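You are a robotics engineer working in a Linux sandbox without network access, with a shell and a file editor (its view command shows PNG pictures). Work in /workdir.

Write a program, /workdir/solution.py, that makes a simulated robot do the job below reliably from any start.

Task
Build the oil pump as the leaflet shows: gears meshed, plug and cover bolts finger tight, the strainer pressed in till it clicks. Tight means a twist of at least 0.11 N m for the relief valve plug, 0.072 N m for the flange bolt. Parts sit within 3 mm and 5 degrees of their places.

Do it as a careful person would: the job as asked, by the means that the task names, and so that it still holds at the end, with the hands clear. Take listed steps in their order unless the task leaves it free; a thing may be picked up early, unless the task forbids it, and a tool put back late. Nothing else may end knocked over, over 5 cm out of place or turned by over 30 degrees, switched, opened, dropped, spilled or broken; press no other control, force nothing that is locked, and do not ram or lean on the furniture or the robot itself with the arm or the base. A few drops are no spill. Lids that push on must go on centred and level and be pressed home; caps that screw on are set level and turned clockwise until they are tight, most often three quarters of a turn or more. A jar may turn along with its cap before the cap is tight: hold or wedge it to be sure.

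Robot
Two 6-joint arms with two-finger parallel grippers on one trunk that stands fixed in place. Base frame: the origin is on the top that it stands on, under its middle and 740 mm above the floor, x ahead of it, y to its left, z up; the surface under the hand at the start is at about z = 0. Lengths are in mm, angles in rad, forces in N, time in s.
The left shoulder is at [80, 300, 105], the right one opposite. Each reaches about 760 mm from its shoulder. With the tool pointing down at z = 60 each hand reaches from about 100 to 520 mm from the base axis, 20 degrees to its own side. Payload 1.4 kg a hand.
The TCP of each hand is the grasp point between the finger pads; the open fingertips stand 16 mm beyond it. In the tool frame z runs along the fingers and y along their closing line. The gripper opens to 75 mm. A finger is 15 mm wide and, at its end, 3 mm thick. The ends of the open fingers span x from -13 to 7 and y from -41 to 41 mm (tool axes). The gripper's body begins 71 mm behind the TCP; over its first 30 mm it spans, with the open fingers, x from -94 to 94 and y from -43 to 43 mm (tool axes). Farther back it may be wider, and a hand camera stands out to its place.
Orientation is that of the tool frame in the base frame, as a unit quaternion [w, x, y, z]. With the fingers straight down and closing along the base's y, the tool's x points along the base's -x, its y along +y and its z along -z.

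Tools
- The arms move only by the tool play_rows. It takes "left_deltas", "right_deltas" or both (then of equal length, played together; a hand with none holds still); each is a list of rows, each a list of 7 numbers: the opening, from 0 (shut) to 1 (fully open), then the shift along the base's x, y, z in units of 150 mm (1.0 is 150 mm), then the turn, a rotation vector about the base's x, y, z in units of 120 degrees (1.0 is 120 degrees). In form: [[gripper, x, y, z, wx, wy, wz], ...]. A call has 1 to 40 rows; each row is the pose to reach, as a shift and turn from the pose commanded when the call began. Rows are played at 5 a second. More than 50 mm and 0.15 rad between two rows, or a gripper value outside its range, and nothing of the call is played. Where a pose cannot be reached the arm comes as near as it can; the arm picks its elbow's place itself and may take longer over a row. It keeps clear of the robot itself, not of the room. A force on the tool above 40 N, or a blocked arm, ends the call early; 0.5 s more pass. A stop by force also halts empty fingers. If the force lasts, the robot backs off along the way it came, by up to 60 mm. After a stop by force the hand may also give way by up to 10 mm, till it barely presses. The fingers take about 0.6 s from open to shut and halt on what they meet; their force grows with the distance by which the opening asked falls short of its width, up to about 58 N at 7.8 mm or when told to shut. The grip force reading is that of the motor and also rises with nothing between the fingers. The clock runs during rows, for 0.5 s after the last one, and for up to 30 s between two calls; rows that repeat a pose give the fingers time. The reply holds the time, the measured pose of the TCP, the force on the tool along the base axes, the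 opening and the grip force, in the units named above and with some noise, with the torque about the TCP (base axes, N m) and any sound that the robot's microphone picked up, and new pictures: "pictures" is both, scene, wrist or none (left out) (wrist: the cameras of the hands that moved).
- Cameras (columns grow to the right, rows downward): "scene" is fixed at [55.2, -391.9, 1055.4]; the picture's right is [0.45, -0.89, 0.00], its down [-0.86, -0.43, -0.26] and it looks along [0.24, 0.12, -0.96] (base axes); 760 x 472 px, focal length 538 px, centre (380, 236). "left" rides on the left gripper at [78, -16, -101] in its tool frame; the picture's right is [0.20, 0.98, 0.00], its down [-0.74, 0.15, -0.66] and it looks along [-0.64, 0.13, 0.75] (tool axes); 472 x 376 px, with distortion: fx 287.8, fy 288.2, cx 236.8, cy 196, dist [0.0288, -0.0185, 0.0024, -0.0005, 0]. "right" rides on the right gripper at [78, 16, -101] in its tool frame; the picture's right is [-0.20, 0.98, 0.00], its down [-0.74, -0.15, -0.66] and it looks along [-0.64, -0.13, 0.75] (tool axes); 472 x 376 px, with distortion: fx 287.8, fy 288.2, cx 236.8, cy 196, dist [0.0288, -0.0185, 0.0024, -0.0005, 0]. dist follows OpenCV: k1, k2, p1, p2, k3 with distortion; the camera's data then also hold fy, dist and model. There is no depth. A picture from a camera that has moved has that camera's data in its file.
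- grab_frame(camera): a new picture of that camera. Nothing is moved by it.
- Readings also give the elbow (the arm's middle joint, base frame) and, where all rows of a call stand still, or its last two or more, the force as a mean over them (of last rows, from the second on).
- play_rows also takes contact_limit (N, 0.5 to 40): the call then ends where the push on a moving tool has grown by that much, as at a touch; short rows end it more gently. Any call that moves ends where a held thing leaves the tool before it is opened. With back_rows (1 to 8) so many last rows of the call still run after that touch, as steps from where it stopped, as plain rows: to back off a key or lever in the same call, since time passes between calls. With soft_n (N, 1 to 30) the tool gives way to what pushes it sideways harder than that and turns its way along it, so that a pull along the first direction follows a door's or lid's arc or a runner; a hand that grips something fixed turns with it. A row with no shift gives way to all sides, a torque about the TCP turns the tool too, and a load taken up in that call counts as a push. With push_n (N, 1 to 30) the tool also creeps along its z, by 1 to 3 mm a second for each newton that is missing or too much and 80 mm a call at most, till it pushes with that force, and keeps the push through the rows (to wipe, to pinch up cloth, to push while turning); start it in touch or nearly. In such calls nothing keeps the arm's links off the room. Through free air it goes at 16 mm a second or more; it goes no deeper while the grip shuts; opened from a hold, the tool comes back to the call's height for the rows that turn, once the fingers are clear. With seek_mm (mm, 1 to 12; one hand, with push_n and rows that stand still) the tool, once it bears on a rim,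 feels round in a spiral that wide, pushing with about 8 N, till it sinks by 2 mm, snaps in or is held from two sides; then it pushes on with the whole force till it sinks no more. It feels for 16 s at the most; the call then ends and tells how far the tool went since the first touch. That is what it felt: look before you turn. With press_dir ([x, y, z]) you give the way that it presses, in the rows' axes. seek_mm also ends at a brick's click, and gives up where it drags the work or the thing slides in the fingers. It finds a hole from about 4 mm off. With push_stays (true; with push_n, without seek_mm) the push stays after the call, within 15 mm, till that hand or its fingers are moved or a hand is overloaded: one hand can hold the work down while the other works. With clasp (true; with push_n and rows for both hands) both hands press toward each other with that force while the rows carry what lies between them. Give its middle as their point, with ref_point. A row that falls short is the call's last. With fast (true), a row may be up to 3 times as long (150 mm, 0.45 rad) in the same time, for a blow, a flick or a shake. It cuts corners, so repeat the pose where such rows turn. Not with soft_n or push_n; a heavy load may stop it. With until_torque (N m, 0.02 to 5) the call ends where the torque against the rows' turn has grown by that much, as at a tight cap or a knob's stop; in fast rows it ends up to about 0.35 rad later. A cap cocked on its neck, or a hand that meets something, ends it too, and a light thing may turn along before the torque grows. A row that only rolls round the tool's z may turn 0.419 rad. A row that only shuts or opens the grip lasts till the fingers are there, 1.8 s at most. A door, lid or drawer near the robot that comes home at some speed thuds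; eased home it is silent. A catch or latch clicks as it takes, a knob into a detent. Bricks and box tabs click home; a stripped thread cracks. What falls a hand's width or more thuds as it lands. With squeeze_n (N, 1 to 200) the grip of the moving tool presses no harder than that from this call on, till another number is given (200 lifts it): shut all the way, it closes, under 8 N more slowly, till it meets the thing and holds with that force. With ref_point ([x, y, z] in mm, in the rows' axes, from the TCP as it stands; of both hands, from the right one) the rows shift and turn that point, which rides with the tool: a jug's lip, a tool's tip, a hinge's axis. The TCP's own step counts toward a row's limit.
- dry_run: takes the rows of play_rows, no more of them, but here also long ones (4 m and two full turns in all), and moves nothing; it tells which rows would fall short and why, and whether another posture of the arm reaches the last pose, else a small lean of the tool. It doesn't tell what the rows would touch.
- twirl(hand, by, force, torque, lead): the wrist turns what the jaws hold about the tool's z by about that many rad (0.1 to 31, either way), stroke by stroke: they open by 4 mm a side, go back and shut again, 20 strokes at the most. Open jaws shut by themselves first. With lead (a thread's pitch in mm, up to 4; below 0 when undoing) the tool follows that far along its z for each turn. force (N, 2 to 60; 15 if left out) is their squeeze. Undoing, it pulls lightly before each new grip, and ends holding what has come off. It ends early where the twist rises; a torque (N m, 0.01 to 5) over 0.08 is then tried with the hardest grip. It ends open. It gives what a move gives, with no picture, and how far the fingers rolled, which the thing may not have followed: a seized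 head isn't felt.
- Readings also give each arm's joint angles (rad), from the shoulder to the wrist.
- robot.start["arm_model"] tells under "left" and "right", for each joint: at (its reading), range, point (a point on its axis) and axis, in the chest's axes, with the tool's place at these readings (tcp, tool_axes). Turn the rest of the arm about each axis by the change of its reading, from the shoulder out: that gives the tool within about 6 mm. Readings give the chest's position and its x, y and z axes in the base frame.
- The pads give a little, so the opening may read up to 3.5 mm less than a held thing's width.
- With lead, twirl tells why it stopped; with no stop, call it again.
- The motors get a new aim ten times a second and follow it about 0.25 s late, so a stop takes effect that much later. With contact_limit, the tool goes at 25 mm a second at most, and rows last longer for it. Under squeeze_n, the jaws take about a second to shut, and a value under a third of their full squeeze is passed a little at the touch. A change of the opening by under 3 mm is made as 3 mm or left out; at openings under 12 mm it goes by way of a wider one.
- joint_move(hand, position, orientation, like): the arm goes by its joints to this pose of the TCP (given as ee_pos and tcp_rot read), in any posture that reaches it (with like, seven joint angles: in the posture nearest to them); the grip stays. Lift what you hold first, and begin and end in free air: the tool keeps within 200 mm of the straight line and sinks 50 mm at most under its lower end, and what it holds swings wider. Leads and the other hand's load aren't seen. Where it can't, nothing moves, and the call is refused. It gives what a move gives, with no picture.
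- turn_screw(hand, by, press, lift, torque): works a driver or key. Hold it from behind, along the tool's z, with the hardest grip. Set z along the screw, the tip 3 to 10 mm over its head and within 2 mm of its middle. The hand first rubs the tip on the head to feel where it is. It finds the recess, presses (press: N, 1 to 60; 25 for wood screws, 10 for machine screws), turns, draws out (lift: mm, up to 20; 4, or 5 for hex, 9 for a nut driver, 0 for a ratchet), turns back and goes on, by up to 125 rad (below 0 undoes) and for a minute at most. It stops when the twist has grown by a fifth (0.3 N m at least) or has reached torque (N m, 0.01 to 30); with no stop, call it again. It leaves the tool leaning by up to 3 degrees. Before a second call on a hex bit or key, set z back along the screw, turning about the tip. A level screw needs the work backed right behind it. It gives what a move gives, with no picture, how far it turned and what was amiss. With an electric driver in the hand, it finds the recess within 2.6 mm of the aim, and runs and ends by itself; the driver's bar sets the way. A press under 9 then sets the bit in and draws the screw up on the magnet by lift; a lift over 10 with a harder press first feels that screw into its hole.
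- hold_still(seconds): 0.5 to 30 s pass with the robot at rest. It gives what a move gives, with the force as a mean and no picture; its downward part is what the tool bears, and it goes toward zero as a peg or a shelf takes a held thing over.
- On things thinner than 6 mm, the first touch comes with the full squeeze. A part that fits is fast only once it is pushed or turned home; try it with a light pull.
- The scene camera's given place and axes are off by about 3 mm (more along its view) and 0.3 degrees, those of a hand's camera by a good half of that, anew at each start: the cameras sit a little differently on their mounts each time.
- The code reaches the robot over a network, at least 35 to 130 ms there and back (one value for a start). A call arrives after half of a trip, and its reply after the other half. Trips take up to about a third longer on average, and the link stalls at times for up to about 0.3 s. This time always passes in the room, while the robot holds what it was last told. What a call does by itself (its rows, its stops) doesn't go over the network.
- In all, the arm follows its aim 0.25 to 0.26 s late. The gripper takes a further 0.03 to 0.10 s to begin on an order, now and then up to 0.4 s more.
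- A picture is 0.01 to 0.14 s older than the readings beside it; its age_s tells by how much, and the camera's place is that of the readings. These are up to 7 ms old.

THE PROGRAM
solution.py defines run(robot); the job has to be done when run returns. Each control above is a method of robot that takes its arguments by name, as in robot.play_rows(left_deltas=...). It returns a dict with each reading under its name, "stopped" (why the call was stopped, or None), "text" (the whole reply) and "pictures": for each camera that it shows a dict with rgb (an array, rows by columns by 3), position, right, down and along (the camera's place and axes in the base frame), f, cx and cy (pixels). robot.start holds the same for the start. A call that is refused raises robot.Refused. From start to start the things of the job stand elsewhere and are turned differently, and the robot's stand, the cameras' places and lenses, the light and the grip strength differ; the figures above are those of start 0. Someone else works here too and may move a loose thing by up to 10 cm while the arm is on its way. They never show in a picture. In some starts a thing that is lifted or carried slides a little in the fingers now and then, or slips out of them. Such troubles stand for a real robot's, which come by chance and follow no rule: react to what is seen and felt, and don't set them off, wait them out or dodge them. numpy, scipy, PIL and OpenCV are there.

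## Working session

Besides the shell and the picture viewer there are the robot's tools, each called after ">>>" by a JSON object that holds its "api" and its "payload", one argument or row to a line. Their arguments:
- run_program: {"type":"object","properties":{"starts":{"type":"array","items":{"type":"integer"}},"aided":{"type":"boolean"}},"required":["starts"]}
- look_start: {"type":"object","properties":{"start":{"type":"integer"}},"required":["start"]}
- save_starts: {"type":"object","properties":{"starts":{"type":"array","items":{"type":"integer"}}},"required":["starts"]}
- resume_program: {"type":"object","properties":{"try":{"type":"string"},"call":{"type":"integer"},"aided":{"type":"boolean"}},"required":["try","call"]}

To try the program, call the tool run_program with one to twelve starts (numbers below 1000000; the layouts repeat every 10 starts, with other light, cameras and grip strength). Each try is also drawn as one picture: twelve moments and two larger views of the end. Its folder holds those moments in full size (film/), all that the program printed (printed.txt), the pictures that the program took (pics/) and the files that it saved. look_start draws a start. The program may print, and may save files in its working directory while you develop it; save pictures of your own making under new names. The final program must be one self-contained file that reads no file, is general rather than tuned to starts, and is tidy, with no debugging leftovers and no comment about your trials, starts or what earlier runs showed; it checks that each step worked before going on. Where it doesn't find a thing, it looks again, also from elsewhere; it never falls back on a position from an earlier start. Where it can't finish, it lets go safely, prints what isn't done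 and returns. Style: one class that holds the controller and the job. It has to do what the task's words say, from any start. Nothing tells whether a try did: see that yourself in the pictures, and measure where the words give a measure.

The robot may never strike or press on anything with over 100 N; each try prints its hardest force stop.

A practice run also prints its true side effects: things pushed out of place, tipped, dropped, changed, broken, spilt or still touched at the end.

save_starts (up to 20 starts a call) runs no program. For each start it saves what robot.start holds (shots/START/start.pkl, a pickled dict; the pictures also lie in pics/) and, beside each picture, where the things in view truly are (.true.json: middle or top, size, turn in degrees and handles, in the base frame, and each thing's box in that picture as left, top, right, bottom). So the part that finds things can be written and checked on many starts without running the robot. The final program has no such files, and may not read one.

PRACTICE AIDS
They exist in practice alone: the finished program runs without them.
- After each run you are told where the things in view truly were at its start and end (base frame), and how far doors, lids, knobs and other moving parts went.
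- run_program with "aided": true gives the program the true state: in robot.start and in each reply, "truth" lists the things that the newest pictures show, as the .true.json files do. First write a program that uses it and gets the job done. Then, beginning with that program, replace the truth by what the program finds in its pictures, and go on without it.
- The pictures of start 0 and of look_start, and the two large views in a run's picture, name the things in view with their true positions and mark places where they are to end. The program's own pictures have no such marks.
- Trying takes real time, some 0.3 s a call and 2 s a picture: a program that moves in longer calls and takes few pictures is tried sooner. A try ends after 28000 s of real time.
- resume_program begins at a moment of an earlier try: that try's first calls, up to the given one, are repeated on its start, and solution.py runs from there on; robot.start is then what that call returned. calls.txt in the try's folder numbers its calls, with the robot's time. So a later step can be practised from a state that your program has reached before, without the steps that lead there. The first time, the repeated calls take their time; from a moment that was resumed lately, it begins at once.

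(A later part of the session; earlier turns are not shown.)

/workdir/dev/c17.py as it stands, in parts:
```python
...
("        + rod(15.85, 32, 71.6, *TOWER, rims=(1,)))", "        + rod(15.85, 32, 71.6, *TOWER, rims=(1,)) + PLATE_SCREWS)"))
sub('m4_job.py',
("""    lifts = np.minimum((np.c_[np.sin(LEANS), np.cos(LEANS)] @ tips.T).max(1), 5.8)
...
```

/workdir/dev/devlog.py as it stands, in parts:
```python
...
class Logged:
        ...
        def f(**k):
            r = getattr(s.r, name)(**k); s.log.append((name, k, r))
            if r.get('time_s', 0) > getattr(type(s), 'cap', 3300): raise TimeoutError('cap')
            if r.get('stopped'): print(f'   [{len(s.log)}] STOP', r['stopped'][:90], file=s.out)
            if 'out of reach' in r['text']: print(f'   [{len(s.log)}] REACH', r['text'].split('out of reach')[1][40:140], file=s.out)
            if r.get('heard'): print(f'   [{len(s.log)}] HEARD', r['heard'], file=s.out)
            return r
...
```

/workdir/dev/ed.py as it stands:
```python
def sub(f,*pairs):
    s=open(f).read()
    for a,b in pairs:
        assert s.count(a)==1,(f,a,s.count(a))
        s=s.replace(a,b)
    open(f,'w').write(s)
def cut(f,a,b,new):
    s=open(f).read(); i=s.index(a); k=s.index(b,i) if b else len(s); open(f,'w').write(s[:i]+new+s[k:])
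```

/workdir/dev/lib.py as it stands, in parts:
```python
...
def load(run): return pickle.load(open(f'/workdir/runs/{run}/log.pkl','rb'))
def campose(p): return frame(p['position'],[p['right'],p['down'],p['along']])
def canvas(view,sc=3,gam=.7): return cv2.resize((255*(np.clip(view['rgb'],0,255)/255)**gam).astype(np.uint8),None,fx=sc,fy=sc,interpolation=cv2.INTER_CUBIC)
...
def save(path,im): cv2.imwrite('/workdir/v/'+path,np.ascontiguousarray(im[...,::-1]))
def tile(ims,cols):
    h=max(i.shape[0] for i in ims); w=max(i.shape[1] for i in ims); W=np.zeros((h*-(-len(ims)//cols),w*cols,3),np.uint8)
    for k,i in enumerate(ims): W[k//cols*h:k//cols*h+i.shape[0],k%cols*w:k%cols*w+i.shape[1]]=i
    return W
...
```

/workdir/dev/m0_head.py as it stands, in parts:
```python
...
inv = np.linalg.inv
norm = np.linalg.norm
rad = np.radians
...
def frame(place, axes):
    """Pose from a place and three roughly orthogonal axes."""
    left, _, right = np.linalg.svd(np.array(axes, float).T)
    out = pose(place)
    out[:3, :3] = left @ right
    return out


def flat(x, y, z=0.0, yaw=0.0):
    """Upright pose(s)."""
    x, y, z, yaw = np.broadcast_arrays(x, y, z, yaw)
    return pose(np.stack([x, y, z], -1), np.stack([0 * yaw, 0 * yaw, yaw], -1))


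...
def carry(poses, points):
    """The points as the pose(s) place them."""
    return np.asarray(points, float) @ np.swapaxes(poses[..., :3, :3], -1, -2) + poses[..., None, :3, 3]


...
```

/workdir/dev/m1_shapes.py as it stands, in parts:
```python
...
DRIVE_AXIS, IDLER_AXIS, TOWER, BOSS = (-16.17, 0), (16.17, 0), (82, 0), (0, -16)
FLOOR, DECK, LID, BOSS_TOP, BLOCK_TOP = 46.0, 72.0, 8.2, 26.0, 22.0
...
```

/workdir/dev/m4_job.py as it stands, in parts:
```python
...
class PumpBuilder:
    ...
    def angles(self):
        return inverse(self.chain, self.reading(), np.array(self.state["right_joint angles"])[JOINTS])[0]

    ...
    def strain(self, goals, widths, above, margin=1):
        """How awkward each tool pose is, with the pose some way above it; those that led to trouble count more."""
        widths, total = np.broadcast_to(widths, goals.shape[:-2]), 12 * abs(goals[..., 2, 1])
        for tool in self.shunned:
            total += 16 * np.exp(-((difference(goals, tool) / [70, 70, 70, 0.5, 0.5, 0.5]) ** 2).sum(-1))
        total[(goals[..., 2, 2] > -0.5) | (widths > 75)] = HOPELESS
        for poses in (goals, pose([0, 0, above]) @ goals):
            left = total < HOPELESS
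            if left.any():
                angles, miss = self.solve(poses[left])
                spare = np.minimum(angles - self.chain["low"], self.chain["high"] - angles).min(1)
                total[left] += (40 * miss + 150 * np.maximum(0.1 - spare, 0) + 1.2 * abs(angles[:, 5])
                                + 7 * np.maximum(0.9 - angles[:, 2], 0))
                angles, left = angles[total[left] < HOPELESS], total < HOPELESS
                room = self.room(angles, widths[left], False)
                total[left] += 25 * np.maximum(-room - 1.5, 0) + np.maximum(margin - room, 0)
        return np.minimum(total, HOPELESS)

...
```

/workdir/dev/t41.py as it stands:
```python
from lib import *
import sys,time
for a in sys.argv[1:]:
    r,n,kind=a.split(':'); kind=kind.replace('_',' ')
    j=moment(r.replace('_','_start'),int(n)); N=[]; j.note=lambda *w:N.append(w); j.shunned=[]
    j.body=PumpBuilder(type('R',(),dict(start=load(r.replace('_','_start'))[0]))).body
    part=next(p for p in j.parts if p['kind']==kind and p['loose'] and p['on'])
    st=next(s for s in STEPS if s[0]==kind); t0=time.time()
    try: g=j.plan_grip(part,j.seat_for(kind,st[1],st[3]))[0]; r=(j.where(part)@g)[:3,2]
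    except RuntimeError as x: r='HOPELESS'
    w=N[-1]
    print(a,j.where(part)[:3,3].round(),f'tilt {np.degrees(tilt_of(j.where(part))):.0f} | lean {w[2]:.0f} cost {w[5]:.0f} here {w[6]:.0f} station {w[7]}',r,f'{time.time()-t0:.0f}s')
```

```bash
cd /workdir/dev; python3 - <<'E'
from ed import *
sub('m4_job.py',
("""                                + 7 * np.maximum(0.9 - angles[:, 2], 0))
""","""                                + 7 * np.maximum(0.9 - angles[:, 2], 0) + 120 * np.maximum(-0.7 - angles[:, 1], 0))
"""))
E
python3 t41.py 029_12:218:dowel 029_14:62:drive_gear; cat build.sh; ./build.sh; cd ..; wc solution.py; awk 'length>120' solution.py | wc -l; grep -n "note\|print\|open(\|truth\|pickle" solution.py; sed -n 1,80p solution.py; python3 -c "import solution"
```

```text
029_12:218:dowel [124. -73.  26.] tilt 83 | lean -45 cost 18 here 4 station 6.000000000000086 [ 0.37  0.5  -0.78] 3s
029_14:62:drive_gear [162. -99.  41.] tilt 89 | lean -50 cost 81 here 8 station False [ 0.59  0.31 -0.74] 0s
#!/bin/sh
# usage: build.sh [dev footer files...]
cd /workdir/dev
if [ $# -eq 0 ]; then cat m[0-9]_*.py | grep -v '^ *self\.note(' | python3 -c "import sys; print(sys.stdin.read().replace('    def note(self, *what):\n        pass\n\n',''),end='')" > ../solution.py
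else cat m[0-9]_*.py devlog.py "$@" > ../solution.py; fi
python3 -m py_compile ../solution.py
 1726 11411 91757 solution.py
0
796:    Each part notes the stand that it is on (None if it is lost), its pose there, and whether it is out of any hole.
1717:            print(f"Gave up: {trouble}. Not done: {', '.join(step[0] for step in left)}.")
1722:            print(f"The hand may not be clear: {trouble}.")
"""Builds the oil pump with the right arm, guided by its hand camera.

Every thing is described as a few upright prisms. Their edges are matched to the
pictures, which gives each thing's pose next to the fingers. Lengths are in mm.
"""
import itertools

import cv2
import numpy as np
from scipy.ndimage import map_coordinates
from scipy.optimize import least_squares
from scipy.spatial import ConvexHull
from scipy.spatial.transform import Rotation

inv = np.linalg.inv
norm = np.linalg.norm
rad = np.radians


# ---------------------------------------------------------------- poses

def pose(place=(0, 0, 0), turn=(0, 0, 0)):
    """4 x 4 pose(s) from places and rotation vectors."""
    place, turn = np.asarray(place, float), np.asarray(turn, float)
    out = np.zeros(np.broadcast_shapes(place.shape, turn.shape)[:-1] + (4, 4))
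    out[..., :3, :3] = Rotation.from_rotvec(turn.reshape(-1, 3)).as_matrix().reshape(turn.shape + (3,))
    out[..., :3, 3] = place
    out[..., 3, 3] = 1
    return out


def frame(place, axes):
    """Pose from a place and three roughly orthogonal axes."""
    left, _, right = np.linalg.svd(np.array(axes, float).T)
    out = pose(place)
    out[:3, :3] = left @ right
    return out


def flat(x, y, z=0.0, yaw=0.0):
    """Upright pose(s)."""
    x, y, z, yaw = np.broadcast_arrays(x, y, z, yaw)
    return pose(np.stack([x, y, z], -1), np.stack([0 * yaw, 0 * yaw, yaw], -1))


def twist(poses):
    """Places and rotation vectors of pose(s), as six numbers each."""
    turns = Rotation.from_matrix(poses[..., :3, :3].reshape(-1, 3, 3)).as_rotvec()
    return np.concatenate([poses[..., :3, 3], turns.reshape(poses.shape[:-2] + (3,))], -1)


def nudge(six):
    six = np.asarray(six, float)
    return pose(six[..., :3], six[..., 3:])


def carry(poses, points):
    """The points as the pose(s) place them."""
    return np.asarray(points, float) @ np.swapaxes(poses[..., :3, :3], -1, -2) + poses[..., None, :3, 3]


def yaw_of(where):
    return np.arctan2(where[1, 0], where[0, 0])


def tilt_of(where):
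    return np.arccos(np.clip(where[2, 2], -1, 1))


def wrap(angle, period=2 * np.pi):
    return (angle + period / 2) % period - period / 2


def grid(*axes):
    """Every combination of the given values, one to a row."""
    return np.stack(np.meshgrid(*axes, indexing="ij"), -1).reshape(-1, len(axes)).astype(float)


# ---------------------------------------------------------------- shapes
```

```bash
cd /workdir; cp solution.py dev/old/ctx8/final_a.py
```

```text
(no output)
```

>>> {"api": "run_program", "payload": {
  "starts": [101,102,103,104,105,106,117,108,109,120,111,112]
}}

```text
start 101: the program ran to its end; ended at 1772 s after 531 calls; force stops 0; side effects: none; picture: runs/030_start101/film.png
truly, at the start (base frame, mm): idler spindle middle [192.0, -140.0, 30.0], turned -70.0 degrees; drive gear middle [173.0, -88.0, 33.0], turned -70.0 degrees; idler gear middle [254.0, 32.0, 13.0], turned -20.0 degrees; relief plunger middle [209.0, -187.0, 25.0], turned -70.0 degrees; relief spring middle [155.0, -207.0, 25.0], turned -70.0 degrees; pump cover middle [553.0, -171.0, 13.0], turned -40.0 degrees; dowel middle [118.0, -108.0, 24.0], turned -70.0 degrees; dowel middle [136.0, -155.0, 24.0], turned -70.0 degrees; relief valve plug middle [515.0, -346.0, 27.0], turned -39.0 degrees; oil strainer middle [579.0, -402.0, 44.0], turned -39.0 degrees; flange bolt middle [471.0, -385.0, 25.0], turned -39.0 degrees; flange bolt middle [502.0, -410.0, 25.0], turned -22.0 degrees; flange bolt middle [533.0, -435.0, 25.0], turned -5.0 degrees; flange bolt middle [564.0, -460.0, 25.0], turned 12.0 degrees; pump leaflet middle [600.0, 26.0, 133.0], turned -42.0 degrees; wide parts block middle [164.0, -145.0, 11.0], turned -70.0 degrees
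truly, at the end (base frame, mm): pump cover middle [364.0, -152.0, 85.0], turned -45.0 degrees; dowel middle [399.0, -143.0, 70.0], turned -56.0 degrees; relief valve plug middle [422.0, -210.0, 74.0], turned -40.0 degrees; oil strainer middle [352.0, -163.0, 119.0], turned -7.0 degrees; flange bolt middle [412.0, -161.0, 77.0], turned -43.0 degrees; flange bolt middle [316.0, -144.0, 77.0], turned -21.0 degrees; flange bolt middle [373.0, -200.0, 77.0], turned -114.0 degrees; flange bolt middle [356.0, -104.0, 77.0], turned 35.0 degrees; wide parts block middle [164.0, -144.0, 11.0], turned -70.0 degrees; bolt block middle [543.0, -399.0, 11.0], turned -37.0 degrees

start 102: the program ran to its end; ended at 1721 s after 508 calls; force stops 0; side effects: none; picture: runs/030_start102/film.png
truly, at the start (base frame, mm): idler spindle middle [203.0, -118.0, 30.0], turned -75.0 degrees; drive gear middle [189.0, -65.0, 33.0], turned -75.0 degrees; idler gear middle [276.0, 128.0, 13.0], turned -54.0 degrees; relief plunger middle [216.0, -166.0, 25.0], turned -75.0 degrees; relief spring middle [160.0, -181.0, 25.0], turned -75.0 degrees; pump cover middle [642.0, -222.0, 13.0], turned -42.0 degrees; dowel middle [133.0, -80.0, 24.0], turned -75.0 degrees; dowel middle [146.0, -128.0, 24.0], turned -75.0 degrees; relief valve plug middle [440.0, -353.0, 27.0], turned -29.0 degrees; oil strainer middle [513.0, -397.0, 44.0], turned -29.0 degrees; flange bolt middle [403.0, -399.0, 25.0], turned -29.0 degrees; flange bolt middle [438.0, -419.0, 25.0], turned -12.0 degrees; flange bolt middle [473.0, -438.0, 25.0], turned 5.0 degrees; flange bolt middle [508.0, -457.0, 25.0], turned 22.0 degrees; bolt block middle [472.0, -399.0, 11.0], turned -29.0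 degrees; pump leaflet middle [532.0, 93.0, 133.0], turned -47.0 degrees
truly, at the end (base frame, mm): idler gear middle [376.0, -163.0, 59.0], turned -113.0 degrees; pump cover middle [364.0, -152.0, 85.0], turned -45.0 degrees; dowel middle [399.0, -143.0, 70.0], turned -123.0 degrees; relief valve plug middle [422.0, -210.0, 74.0], turned -40.0 degrees; oil strainer middle [353.0, -164.0, 119.0], turned 14.0 degrees; flange bolt middle [412.0, -161.0, 77.0], turned -105.0 degrees; flange bolt middle [316.0, -144.0, 77.0], turned 39.0 degrees; flange bolt middle [373.0, -200.0, 77.0], turned 80.0 degrees; flange bolt middle [356.0, -104.0, 77.0], turned 123.0 degrees; bolt block middle [474.0, -401.0, 11.0], turned -28.0 degrees; wide parts block middle [176.0, -119.0, 11.0], turned -75.0 degrees; pump leaflet middle [532.0, 93.0, 133.0], turned -47.0 degrees

start 103: the program ran to its end; ended at 1858 s after 549 calls; force stops 0; side effects: none; picture: runs/030_start103/film.png
truly, at the start (base frame, mm): idler spindle middle [186.0, -115.0, 30.0], turned -61.0 degrees; drive gear middle [160.0, -66.0, 33.0], turned -61.0 degrees; idler gear middle [308.0, 31.0, 13.0], turned -21.0 degrees; relief plunger middle [211.0, -158.0, 25.0], turned -61.0 degrees; relief spring middle [160.0, -186.0, 25.0], turned -61.0 degrees; pump cover middle [562.0, -174.0, 13.0], turned -56.0 degrees; dowel middle [109.0, -95.0, 24.0], turned -61.0 degrees; dowel middle [133.0, -138.0, 24.0], turned -61.0 degrees; relief valve plug middle [550.0, -327.0, 27.0], turned -40.0 degrees; oil strainer middle [614.0, -383.0, 44.0], turned -40.0 degrees; flange bolt middle [506.0, -365.0, 25.0], turned -40.0 degrees; flange bolt middle [537.0, -391.0, 25.0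], turned -23.0 degrees; flange bolt middle [567.0, -416.0, 25.0], turned -6.0 degrees; flange bolt middle [598.0, -442.0, 25.0], turned 11.0 degrees; pump leaflet middle [561.0, 79.0, 133.0], turned -44.0 degrees; wide parts block middle [160.0, -124.0, 11.0], turned -61.0 degrees
truly, at the end (base frame, mm): pump cover middle [364.0, -152.0, 85.0], turned -46.0 degrees; dowel middle [399.0, -143.0, 70.0], turned -34.0 degrees; relief valve plug middle [422.0, -210.0, 74.0], turned -113.0 degrees; oil strainer middle [353.0, -163.0, 119.0], turned -3.0 degrees; flange bolt middle [412.0, -161.0, 77.0], turned -25.0 degrees; flange bolt middle [373.0, -200.0, 77.0], turned -39.0 degrees; wide parts block middle [161.0, -123.0, 11.0], turned -61.0 degrees; bolt block middle [576.0, -379.0, 11.0], turned -38.0 degrees

start 104: the program ran to its end; ended at 1835 s after 547 calls; force stops 0; side effects: none; picture: runs/030_start104/film.png
truly, at the start (base frame, mm): idler spindle middle [199.0, -149.0, 30.0], turned -64.0 degrees; drive gear middle [175.0, -100.0, 33.0], turned -64.0 degrees; idler gear middle [404.0, 150.0, 13.0], turned -44.0 degrees; relief plunger middle [221.0, -194.0, 25.0], turned -64.0 degrees; pump cover middle [588.0, -193.0, 13.0], turned -51.0 degrees; relief valve plug middle [421.0, -359.0, 27.0], turned -27.0 degrees; oil strainer middle [495.0, -399.0, 44.0], turned -27.0 degrees; flange bolt middle [386.0, -406.0, 25.0], turned -27.0 degrees; flange bolt middle [422.0, -424.0, 25.0], turned -10.0 degrees; flange bolt middle [457.0, -442.0, 25.0], turned 7.0 degrees; flange bolt middle [493.0, -460.0, 25.0], turned 24.0 degrees; bolt block middle [454.0, -403.0, 11.0], turned -27.0 degrees; wide parts block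 middle [172.0, -157.0, 11.0], turned -64.0 degrees; pump leaflet middle [623.0, 4.0, 133.0], turned -46.0 degrees
truly, at the end (base frame, mm): idler gear middle [376.0, -163.0, 59.0], turned -23.0 degrees; pump cover middle [364.0, -152.0, 85.0], turned -45.0 degrees; dowel middle [399.0, -143.0, 70.0], turned -122.0 degrees; relief valve plug middle [422.0, -210.0, 74.0], turned -40.0 degrees; oil strainer middle [353.0, -163.0, 119.0], turned 7.0 degrees; flange bolt middle [412.0, -161.0, 77.0], turned -40.0 degrees; flange bolt middle [316.0, -144.0, 77.0], turned 35.0 degrees; flange bolt middle [373.0, -200.0, 77.0], turned 11.0 degrees; flange bolt middle [356.0, -104.0, 77.0], turned 96.0 degrees; bolt block middle [456.0, -405.0, 11.0], turned -26.0 degrees; wide parts block middle [172.0, -156.0, 11.0], turned -64.0 degrees

start 105: the program ran to its end; ended at 1733 s after 516 calls; force stops 0; side effects: none; picture: runs/030_start105/film.png
truly, at the start (base frame, mm): idler spindle middle [172.0, -107.0, 30.0], turned -68.0 degrees; drive gear middle [152.0, -56.0, 33.0], turned -68.0 degrees; relief plunger middle [191.0, -153.0, 25.0], turned -68.0 degrees; relief spring middle [137.0, -175.0, 25.0], turned -68.0 degrees; pump cover middle [558.0, -288.0, 13.0], turned -15.0 degrees; dowel middle [98.0, -77.0, 24.0], turned -68.0 degrees; dowel middle [117.0, -124.0, 24.0], turned -68.0 degrees; relief valve plug middle [473.0, -403.0, 27.0], turned -41.0 degrees; oil strainer middle [535.0, -461.0, 44.0], turned -41.0 degrees; flange bolt middle [427.0, -441.0, 25.0], turned -41.0 degrees; flange bolt middle [457.0, -467.0, 25.0], turned -24.0 degrees; flange bolt middle [488.0, -493.0, 25.0], turned -7.0 degrees; flange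 bolt middle [518.0, -519.0, 25.0], turned 10.0 degrees; pump leaflet middle [585.0, 35.0, 133.0], turned -44.0 degrees; bolt block middle [494.0, -455.0, 11.0], turned -41.0 degrees; wide parts block middle [145.0, -113.0, 11.0], turned -68.0 degrees
truly, at the end (base frame, mm): pump cover middle [364.0, -152.0, 85.0], turned -45.0 degrees; dowel middle [399.0, -143.0, 70.0], turned -101.0 degrees; relief valve plug middle [422.0, -210.0, 74.0], turned -41.0 degrees; oil strainer middle [353.0, -163.0, 119.0], turned 17.0 degrees; flange bolt middle [412.0, -161.0, 77.0], turned -109.0 degrees; flange bolt middle [316.0, -144.0, 77.0], turned -42.0 degrees; flange bolt middle [373.0, -200.0, 77.0], turned -42.0 degrees; flange bolt middle [356.0, -104.0, 77.0], turned -32.0 degrees; bolt block middle [496.0, -457.0, 11.0], turned -40.0 degrees; wide parts block middle [145.0, -112.0, 11.0], turned -68.0 degrees

start 106: the program ran to its end; ended at 1827 s after 534 calls; force stops 0; side effects: none; picture: runs/030_start106/film.png
truly, at the start (base frame, mm): idler spindle middle [179.0, -110.0, 30.0], turned -40.0 degrees; drive gear middle [137.0, -74.0, 33.0], turned -40.0 degrees; idler gear middle [265.0, 89.0, 13.0], turned -16.0 degrees; relief plunger middle [217.0, -142.0, 25.0], turned -40.0 degrees; relief spring middle [180.0, -186.0, 25.0], turned -40.0 degrees; pump cover middle [589.0, -203.0, 13.0], turned -43.0 degrees; dowel middle [99.0, -119.0, 24.0], turned -40.0 degrees; dowel middle [138.0, -151.0, 24.0], turned -40.0 degrees; relief valve plug middle [448.0, -329.0, 27.0], turned -38.0 degrees; oil strainer middle [513.0, -385.0, 44.0], turned -38.0 degrees; flange bolt middle [404.0, -369.0, 25.0], turned -38.0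 degrees; flange bolt middle [436.0, -393.0, 25.0], turned -21.0 degrees; flange bolt middle [467.0, -418.0, 25.0], turned -4.0 degrees; flange bolt middle [498.0, -443.0, 25.0], turned 13.0 degrees; bolt block middle [472.0, -380.0, 11.0], turned -38.0 degrees; pump leaflet middle [547.0, 95.0, 133.0], turned -44.0 degrees
truly, at the end (base frame, mm): idler gear middle [376.0, -163.0, 59.0], turned -68.0 degrees; pump cover middle [364.0, -152.0, 85.0], turned -46.0 degrees; dowel middle [399.0, -143.0, 70.0], turned -135.0 degrees; relief valve plug middle [422.0, -210.0, 74.0], turned -40.0 degrees; oil strainer middle [352.0, -163.0, 119.0], turned 41.0 degrees; flange bolt middle [412.0, -161.0, 77.0], turned -39.0 degrees; flange bolt middle [373.0, -200.0, 77.0], turned 125.0 degrees; bolt block middle [474.0, -381.0, 11.0], turned -38.0 degrees; wide parts block middle [157.0, -128.0, 11.0], turned -41.0 degrees; pump leaflet middle [547.0, 95.0, 133.0], turned -44.0 degrees

start 117: the simulator could not run this start; take another

start 108: the program ran to its end; ended at 1729 s after 517 calls; force stops 0; side effects: none; picture: runs/030_start108/film.png
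truly, at the start (base frame, mm): idler spindle middle [187.0, 5.0, 30.0], turned -44.0 degrees; drive gear middle [147.0, 43.0, 33.0], turned -44.0 degrees; idler gear middle [317.0, -21.0, 13.0], turned -41.0 degrees; relief plunger middle [223.0, -30.0, 25.0], turned -44.0 degrees; relief spring middle [183.0, -72.0, 25.0], turned -44.0 degrees; pump cover middle [645.0, -192.0, 13.0], turned -45.0 degrees; dowel middle [143.0, -34.0, 24.0], turned -44.0 degrees; relief valve plug middle [512.0, -361.0, 27.0], turned -31.0 degrees; oil strainer middle [583.0, -408.0, 44.0], turned -31.0 degrees; flange bolt middle [473.0, -406.0, 25.0], turned -31.0 degrees; flange bolt middle [507.0, -426.0, 25.0], turned -14.0 degrees; flange bolt middle [541.0, -447.0, 25.0], turned 3.0 degrees; flange bolt middle [575.0, -468.0, 25.0], turned 20.0 degrees; pump leaflet middle [528.0, 118.0, 133.0], turned -42.0 degrees; bolt block middle [541.0, -409.0, 11.0], turned -31.0 degrees; wide parts block middle [164.0, -12.0, 11.0], turned -44.0 degrees
truly, at the end (base frame, mm): pump cover middle [364.0, -152.0, 85.0], turned -45.0 degrees; relief valve plug middle [422.0, -210.0, 74.0], turned -40.0 degrees; oil strainer middle [353.0, -163.0, 119.0], turned 6.0 degrees; flange bolt middle [412.0, -161.0, 77.0], turned -104.0 degrees; flange bolt middle [316.0, -144.0, 77.0], turned -27.0 degrees; flange bolt middle [373.0, -200.0, 77.0], turned -7.0 degrees; flange bolt middle [356.0, -104.0, 77.0], turned 35.0 degrees; bolt block middle [544.0, -410.0, 11.0], turned -30.0 degrees; wide parts block middle [164.0, -11.0, 11.0], turned -44.0 degrees; pump leaflet middle [528.0, 118.0, 133.0], turned -42.0 degrees

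start 109: the program ran to its end; ended at 1820 s after 549 calls; force stops 0; side effects: none; picture: runs/030_start109/film.png
truly, at the start (base frame, mm): idler spindle middle [188.0, -116.0, 30.0], turned -77.0 degrees; drive gear middle [176.0, -62.0, 33.0], turned -77.0 degrees; idler gear middle [191.0, 45.0, 13.0], turned -35.0 degrees; relief plunger middle [200.0, -164.0, 25.0], turned -77.0 degrees; relief spring middle [143.0, -177.0, 25.0], turned -77.0 degrees; pump cover middle [549.0, -169.0, 13.0], turned -46.0 degrees; dowel middle [119.0, -75.0, 24.0], turned -77.0 degrees; dowel middle [131.0, -124.0, 24.0], turned -77.0 degrees; relief valve plug middle [568.0, -336.0, 27.0], turned -42.0 degrees; oil strainer middle [629.0, -395.0, 44.0], turned -42.0 degrees; flange bolt middle [522.0, -372.0, 25.0], turned -42.0 degrees; flange bolt middle [552.0, -399.0, 25.0], turned -25.0 degrees; flange bolt middle [581.0, -426.0, 25.0], turned -8.0 degrees; flange bolt middle [611.0, -453.0, 25.0], turned 9.0 degrees; pump leaflet middle [553.0, 93.0, 133.0], turned -46.0 degrees; wide parts block middle [160.0, -117.0, 11.0], turned -77.0 degrees
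truly, at the end (base frame, mm): pump cover middle [364.0, -152.0, 85.0], turned -45.0 degrees; dowel middle [399.0, -143.0, 70.0], turned -146.0 degrees; relief valve plug middle [422.0, -210.0, 74.0], turned 173.0 degrees; oil strainer middle [353.0, -163.0, 119.0], turned 0.0 degrees; flange bolt middle [412.0, -161.0, 77.0], turned -112.0 degrees; flange bolt middle [373.0, -200.0, 77.0], turned -40.0 degrees; wide parts block middle [160.0, -116.0, 11.0], turned -77.0 degrees; bolt block middle [592.0, -390.0, 11.0], turned -41.0 degrees

start 120: the program ran to its end; ended at 1883 s after 558 calls; force stops 0; side effects: none; picture: runs/030_start120/film.png
truly, at the start (base frame, mm): idler spindle middle [186.0, -94.0, 30.0], turned -53.0 degrees; drive gear middle [153.0, -50.0, 33.0], turned -53.0 degrees; idler gear middle [225.0, 8.0, 13.0], turned -65.0 degrees; relief plunger middle [216.0, -134.0, 25.0], turned -53.0 degrees; relief spring middle [170.0, -169.0, 25.0], turned -53.0 degrees; pump cover middle [601.0, -254.0, 13.0], turned -34.0 degrees; relief valve plug middle [411.0, -375.0, 27.0], turned -14.0 degrees; oil strainer middle [493.0, -398.0, 44.0], turned -14.0 degrees; flange bolt middle [387.0, -428.0, 25.0], turned -14.0 degrees; flange bolt middle [426.0, -438.0, 25.0], turned 3.0 degrees; flange bolt middle [465.0, -448.0, 25.0], turned 20.0 degrees; flange bolt middle [504.0, -457.0, 25.0], turned 37.0 degrees; bolt block middle [453.0, -411.0, 11.0], turned -14.0 degrees; pump leaflet middle [492.0, 84.0, 133.0], turned -46.0 degrees; wide parts block middle [161.0, -107.0, 11.0], turned -53.0 degrees
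truly, at the end (base frame, mm): pump cover middle [364.0, -152.0, 85.0], turned -45.0 degrees; dowel middle [399.0, -143.0, 70.0], turned -34.0 degrees; relief valve plug middle [422.0, -210.0, 74.0], turned -40.0 degrees; oil strainer middle [353.0, -163.0, 119.0], turned 27.0 degrees; flange bolt middle [412.0, -161.0, 77.0], turned -44.0 degrees; flange bolt middle [316.0, -144.0, 77.0], turned -40.0 degrees; flange bolt middle [373.0, -200.0, 77.0], turned 170.0 degrees; flange bolt middle [356.0, -104.0, 77.0], turned 15.0 degrees; bolt block middle [456.0, -412.0, 11.0], turned -13.0 degrees; wide parts block middle [161.0, -106.0, 11.0], turned -54.0 degrees; pump leaflet middle [492.0, 84.0, 133.0], turned -46.0 degrees

start 111: the program ran to its end; ended at 1779 s after 523 calls; force stops 0; side effects: none; picture: runs/030_start111/film.png
truly, at the start (base frame, mm): idler spindle middle [192.0, -140.0, 30.0], turned -70.0 degrees; drive gear middle [173.0, -88.0, 33.0], turned -70.0 degrees; idler gear middle [254.0, 32.0, 13.0], turned -20.0 degrees; relief plunger middle [209.0, -187.0, 25.0], turned -70.0 degrees; relief spring middle [155.0, -207.0, 25.0], turned -70.0 degrees; pump cover middle [553.0, -171.0, 13.0], turned -40.0 degrees; dowel middle [118.0, -108.0, 24.0], turned -70.0 degrees; dowel middle [136.0, -155.0, 24.0], turned -70.0 degrees; relief valve plug middle [515.0, -346.0, 27.0], turned -39.0 degrees; oil strainer middle [579.0, -402.0, 44.0], turned -39.0 degrees; flange bolt middle [564.0, -460.0, 25.0], turned 12.0 degrees; pump leaflet middle [600.0, 26.0, 133.0], turned -42.0 degrees; wide parts block middle [164.0, -145.0, 11.0], turned -70.0 degrees; bolt block middle [538.0, -397.0, 11.0], turned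 -39.0 degrees
truly, at the end (base frame, mm): pump cover middle [364.0, -152.0, 85.0], turned -45.0 degrees; dowel middle [399.0, -143.0, 70.0], turned -133.0 degrees; relief valve plug middle [422.0, -210.0, 74.0], turned -41.0 degrees; oil strainer middle [353.0, -163.0, 119.0], turned -3.0 degrees; flange bolt middle [412.0, -161.0, 77.0], turned -40.0 degrees; flange bolt middle [316.0, -144.0, 77.0], turned -25.0 degrees; flange bolt middle [373.0, -200.0, 77.0], turned -45.0 degrees; flange bolt middle [356.0, -104.0, 77.0], turned 33.0 degrees; wide parts block middle [165.0, -144.0, 11.0], turned -69.0 degrees; bolt block middle [542.0, -399.0, 11.0], turned -38.0 degrees

start 112: the program ran to its end; ended at 1802 s after 537 calls; force stops 0; side effects: none; picture: runs/030_start112/film.png
truly, at the start (base frame, mm): idler spindle middle [203.0, -118.0, 30.0], turned -75.0 degrees; drive gear middle [189.0, -65.0, 33.0], turned -75.0 degrees; idler gear middle [276.0, 128.0, 13.0], turned -54.0 degrees; relief plunger middle [216.0, -166.0, 25.0], turned -75.0 degrees; relief spring middle [160.0, -181.0, 25.0], turned -75.0 degrees; pump cover middle [642.0, -222.0, 13.0], turned -42.0 degrees; dowel middle [133.0, -80.0, 24.0], turned -75.0 degrees; dowel middle [146.0, -128.0, 24.0], turned -75.0 degrees; relief valve plug middle [440.0, -353.0, 27.0], turned -29.0 degrees; oil strainer middle [513.0, -397.0, 44.0], turned -29.0 degrees; flange bolt middle [403.0, -399.0, 25.0], turned -29.0 degrees; flange bolt middle [438.0, -419.0, 25.0], turned -12.0 degrees; flange bolt middle [473.0, -438.0, 25.0], turned 5.0 degrees; flange bolt middle [508.0, -457.0, 25.0], turned 22.0 degrees; bolt block middle [472.0, -399.0, 11.0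], turned -29.0 degrees; pump leaflet middle [532.0, 93.0, 133.0], turned -47.0 degrees
truly, at the end (base frame, mm): idler gear middle [376.0, -163.0, 59.0], turned -68.0 degrees; pump cover middle [364.0, -152.0, 85.0], turned -45.0 degrees; dowel middle [399.0, -143.0, 70.0], turned -124.0 degrees; relief valve plug middle [422.0, -210.0, 74.0], turned -40.0 degrees; oil strainer middle [353.0, -163.0, 119.0], turned 8.0 degrees; flange bolt middle [412.0, -161.0, 77.0], turned -99.0 degrees; flange bolt middle [316.0, -144.0, 77.0], turned 47.0 degrees; flange bolt middle [373.0, -200.0, 77.0], turned 40.0 degrees; flange bolt middle [356.0, -104.0, 77.0], turned -172.0 degrees; bolt block middle [475.0, -401.0, 11.0], turned -28.0 degrees; wide parts block middle [176.0, -119.0, 11.0], turned -75.0 degrees; pump leaflet middle [532.0, 93.0, 133.0], turned -47.0 degrees
```

```bash
cd /workdir; for d in runs/030_start*; do echo $d $(cat $d/printed.txt 2>/dev/null | wc -c) $(ls $d/pics 2>/dev/null | wc -l); done; cat runs/030_start101/printed.txt; ls runs/030_start103/pics | tail -4; tail -3 runs/030_start103/calls.txt
```

```text
runs/030_start101 0 436
runs/030_start102 0 426
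runs/030_start103 0 466
runs/030_start104 0 472
runs/030_start105 0 438
runs/030_start106 0 452
runs/030_start108 0 440
runs/030_start109 0 452
runs/030_start111 0 442
runs/030_start112 0 450
runs/030_start120 0 492
605_right.json
605_right.png
608_right.json
608_right.png
547 1853.2 s play_rows
548 1855.6 s play_rows
549 1858.1 s play_rows
```

View /workdir/runs/030_start103/film.png

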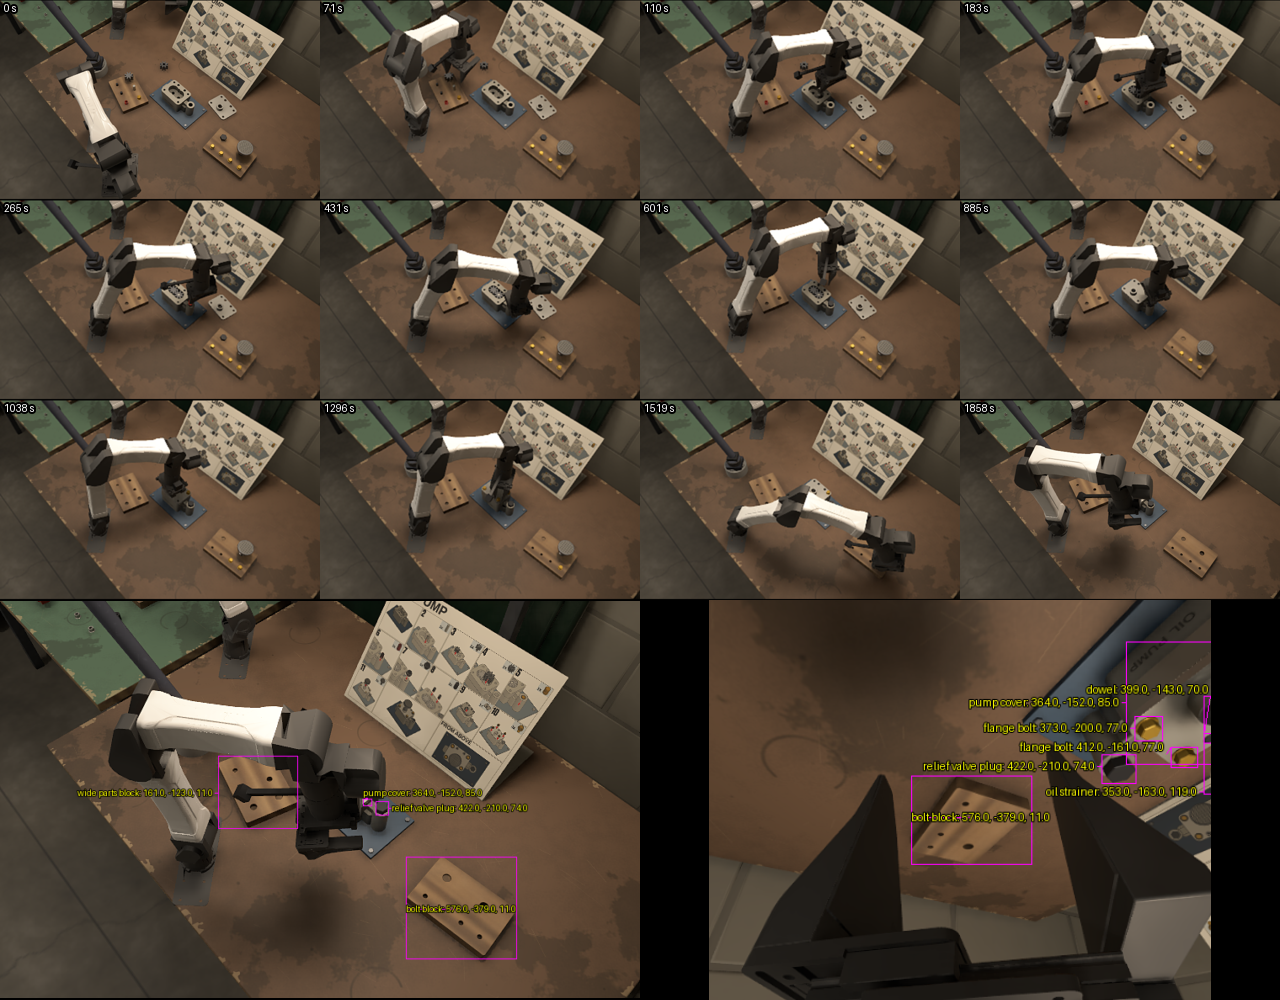

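```bash
cd /workdir/dev; cat ../runs/030_start103/pics/608_right.json | head -c 700; echo; cat > t43.py <<'E'
# t43.py RUN starts: per start, the pictures that best show gears, the tower's bore (twice) and the four bolts
from lib import *
import sys, json
ims=[]
P=flat(364.3,-152,0,rad(-45))
def px(c,pts):
    C=frame(c['position'],[c['right'],c['down'],c['along']]); q=carry(inv(C),pts); return q[:,:2]/q[:,2:]*288+[236.8,196],q[:,2]
def crop(f,c,pt,half,tag):
    im=cv2.imread(f[:-4]+'png')[...,::-1]; im=(255*(im/255)**.75).astype(np.uint8); im=cv2.copyMakeBorder(im,200,200,200,200,0)
    x,y=np.clip(px(c,carry(P,[pt]))[0][0],0,[471,375]).astype(int)+200
    o=cv2.resize(im[y-half:y+half,x-half:x+half],(210,210),interpolation=cv2.INTER_AREA); cv2.putText(o,tag,(3,12),0,.45,(255,255,0)); return o
for s in sys.argv[2:]:
    F=sorted(glob.glob(f'/workdir/runs/{sys.argv[1]}_start{s}/pics/*_right.json')); C=[json.load(open(f)) for f in F]
    pos=np.array([c['position'] for c in C]); loc=carry(inv(P),pos)
    bore=[i for i in range(20,len(F)) if norm(loc[i,:2]-TOWER)<22 and 225<loc[i,2]<270]
    row=[crop(F[i],C[i],(*TOWER,DECK),45,f'{s} bore {i}') for i in (bore[0],bore[-1])]
    near=[i for i in range(bore[-1],len(F)) if norm(loc[i,:2])<170 and loc[i,2]<300]
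    far=[i for i in range(bore[-1],len(F)) if i not in near]
    gaps=[k for k in range(1,len(near)) if near[k]-near[k-1]>1]
    ends=[near[k-1] for k in gaps]+[near[-1]]; firsts=[near[k] for k in gaps]
    print(s,'bore',bore,'visits end',ends)
    i=ends[-7] if len(ends)>7 else ends[0]; row.append(crop(F[i],C[i],(0,0,DECK),125,f'{s} gears {i}'))
    for i in (ends[-2],firsts[-1],ends[-1]): row.append(crop(F[i],C[i],(0,0,DECK+8),150,f'{s} {i}'))
    ims+=row
save('a.png',tile(ims,6))
E
python3 t43.py 030 101 102 103 104 105 106
```

```text
{"position": [233.6, -197.0, 227.2], "right": [-0.246, 0.9566, 0.1563], "down": [0.2907, -0.081, 0.9534], "along": [0.9246, 0.28, -0.2582], "f": 287.8, "cx": 236.8, "cy": 196.0, "fy": 288.2, "dist": [0.0288, -0.0185, 0.0024, -0.0005, 0], "model": "radial", "age_s": 0.13}
101 bore [55, 65] visits end [65, 86, 95, 113, 135, 157, 179, 202, 215]
102 bore [53, 63] visits end [63, 83, 91, 100, 109, 131, 153, 175, 198, 210]
103 bore [56, 68] visits end [88, 98, 116, 138, 171, 193, 215, 230]
104 bore [64, 74] visits end [74, 94, 103, 119, 128, 152, 174, 196, 220, 233]
105 bore [56, 68] visits end [68, 88, 96, 112, 135, 157, 180, 202, 216]
106 bore [53, 63] visits end [85, 94, 113, 134, 156, 178, 200, 208, 223]
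```

View /workdir/v/a.png

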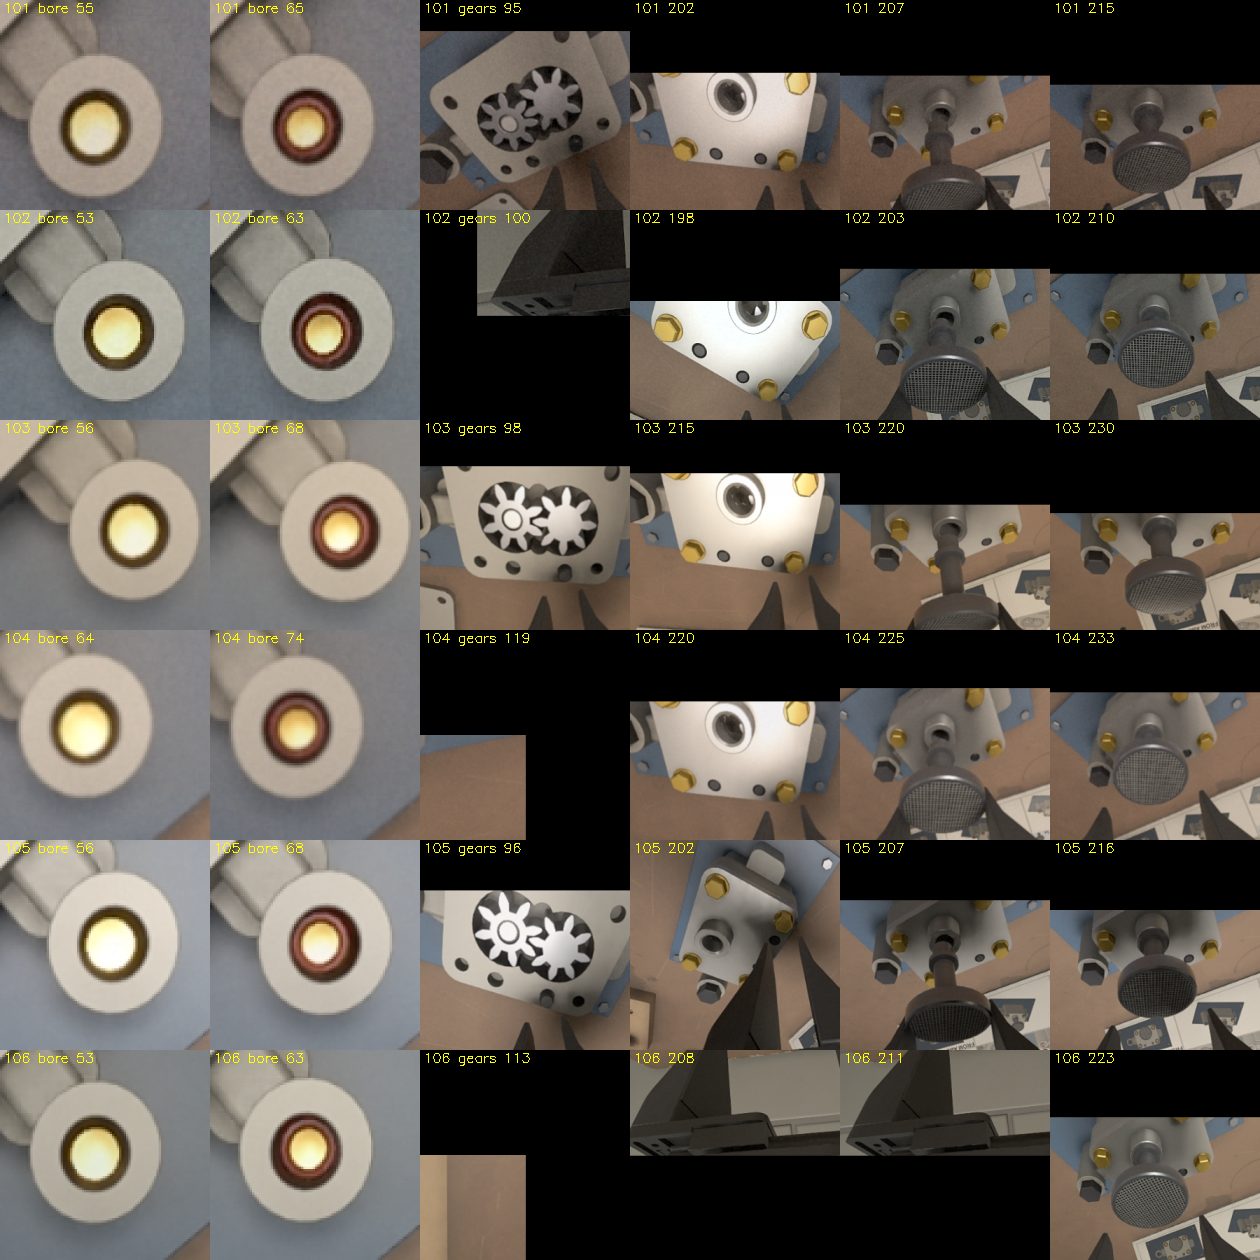

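```bash
cd /workdir/dev; python3 - <<'E'
from ed import *
sub('t43.py',("if norm(loc[i,:2])<170 and loc[i,2]<300]","if norm(loc[i,:2])<170 and loc[i,2]<300 and shown(C[i])]"),
("for s in sys.argv[2:]:","def shown(c):\n    p,z=px(c,carry(P,[(0,0,DECK)])); return z[0]>0 and z[0]<190 and 20<p[0,0]<450 and -40<p[0,1]<260\nfor s in sys.argv[2:]:"),
("i=ends[-7] if len(ends)>7 else ends[0]","i=[e for e in ends if e>bore[-1]+24][0]"),
("(210,210)","(190,190)"))
E
python3 t43.py 030 102 104 106 108 109 111 112 120
```

```text
102 bore [53, 63] visits end [83, 91, 99, 109, 131, 138, 153, 175, 198, 209]
104 bore [64, 74] visits end [94, 103, 112, 128, 152, 159, 174, 196, 220, 232]
106 bore [53, 63] visits end [85, 94, 102, 112, 134, 141, 156, 163, 178, 200, 222]
108 bore [56, 66] visits end [86, 95, 104, 114, 136, 143, 158, 181, 204, 217]
109 bore [60, 70] visits end [92, 102, 112, 120, 142, 149, 164, 186, 208, 223]
111 bore [56, 66] visits end [87, 96, 105, 114, 136, 143, 158, 183, 206, 218]
112 bore [60, 72] visits end [92, 102, 110, 119, 142, 149, 164, 186, 210, 221]
120 bore [77, 87] visits end [108, 118, 128, 138, 160, 169, 183, 207, 232, 242]
```

View /workdir/v/a.png

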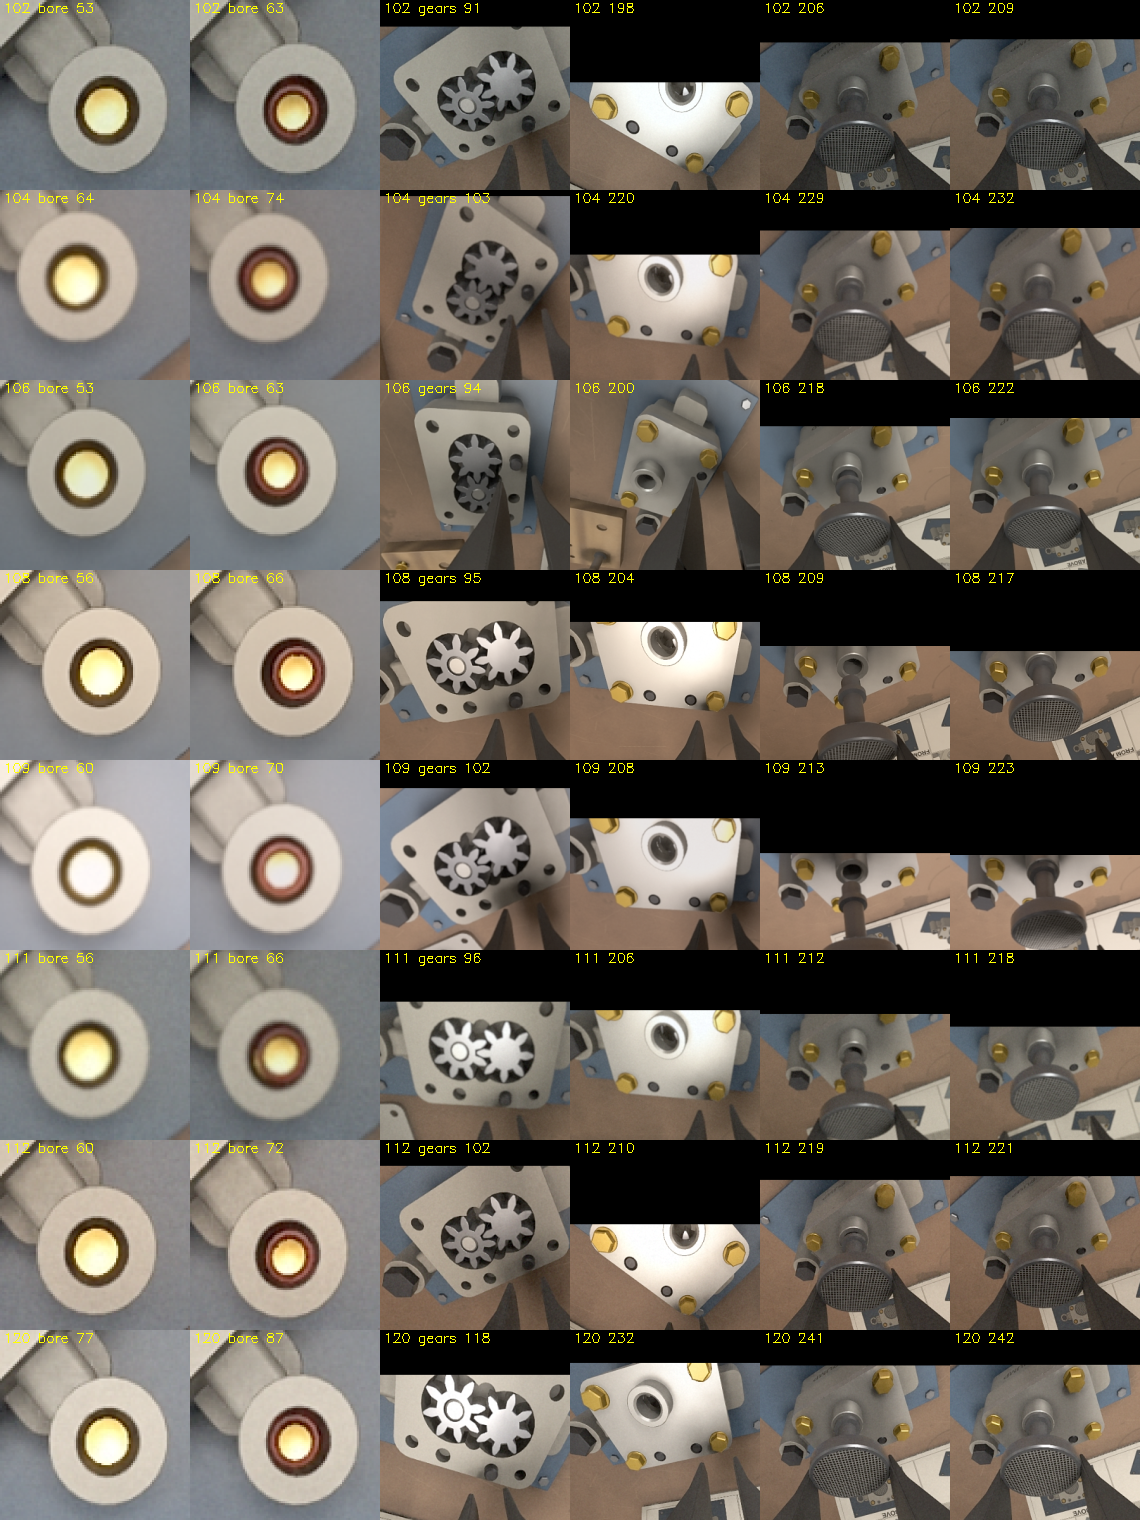

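```bash
cd /workdir/dev; cat > t44.py <<'E'
# contact sheet: t44.py RUN start:from-to ...
from lib import *
import sys
ims=[]
for a in sys.argv[2:]:
    s,r=a.split(':'); F=sorted(glob.glob(f'/workdir/runs/{sys.argv[1]}_start{s}/pics/*_right.png')); lo,hi=map(int,r.split('-'))
    for i in range(lo,hi+1):
        im=cv2.imread(F[i])[:290,40:430,::-1]; o=cv2.resize((255*(im/255)**.75).astype(np.uint8),(188,140),interpolation=cv2.INTER_AREA); cv2.putText(o,f'{s}:{i}',(3,12),0,.45,(255,255,0)); ims.append(o)
save('a.png',tile(ims,8))
E
python3 t44.py 030 120:16-63 106:201-216 103:139-154
```

```text
(no output)
```

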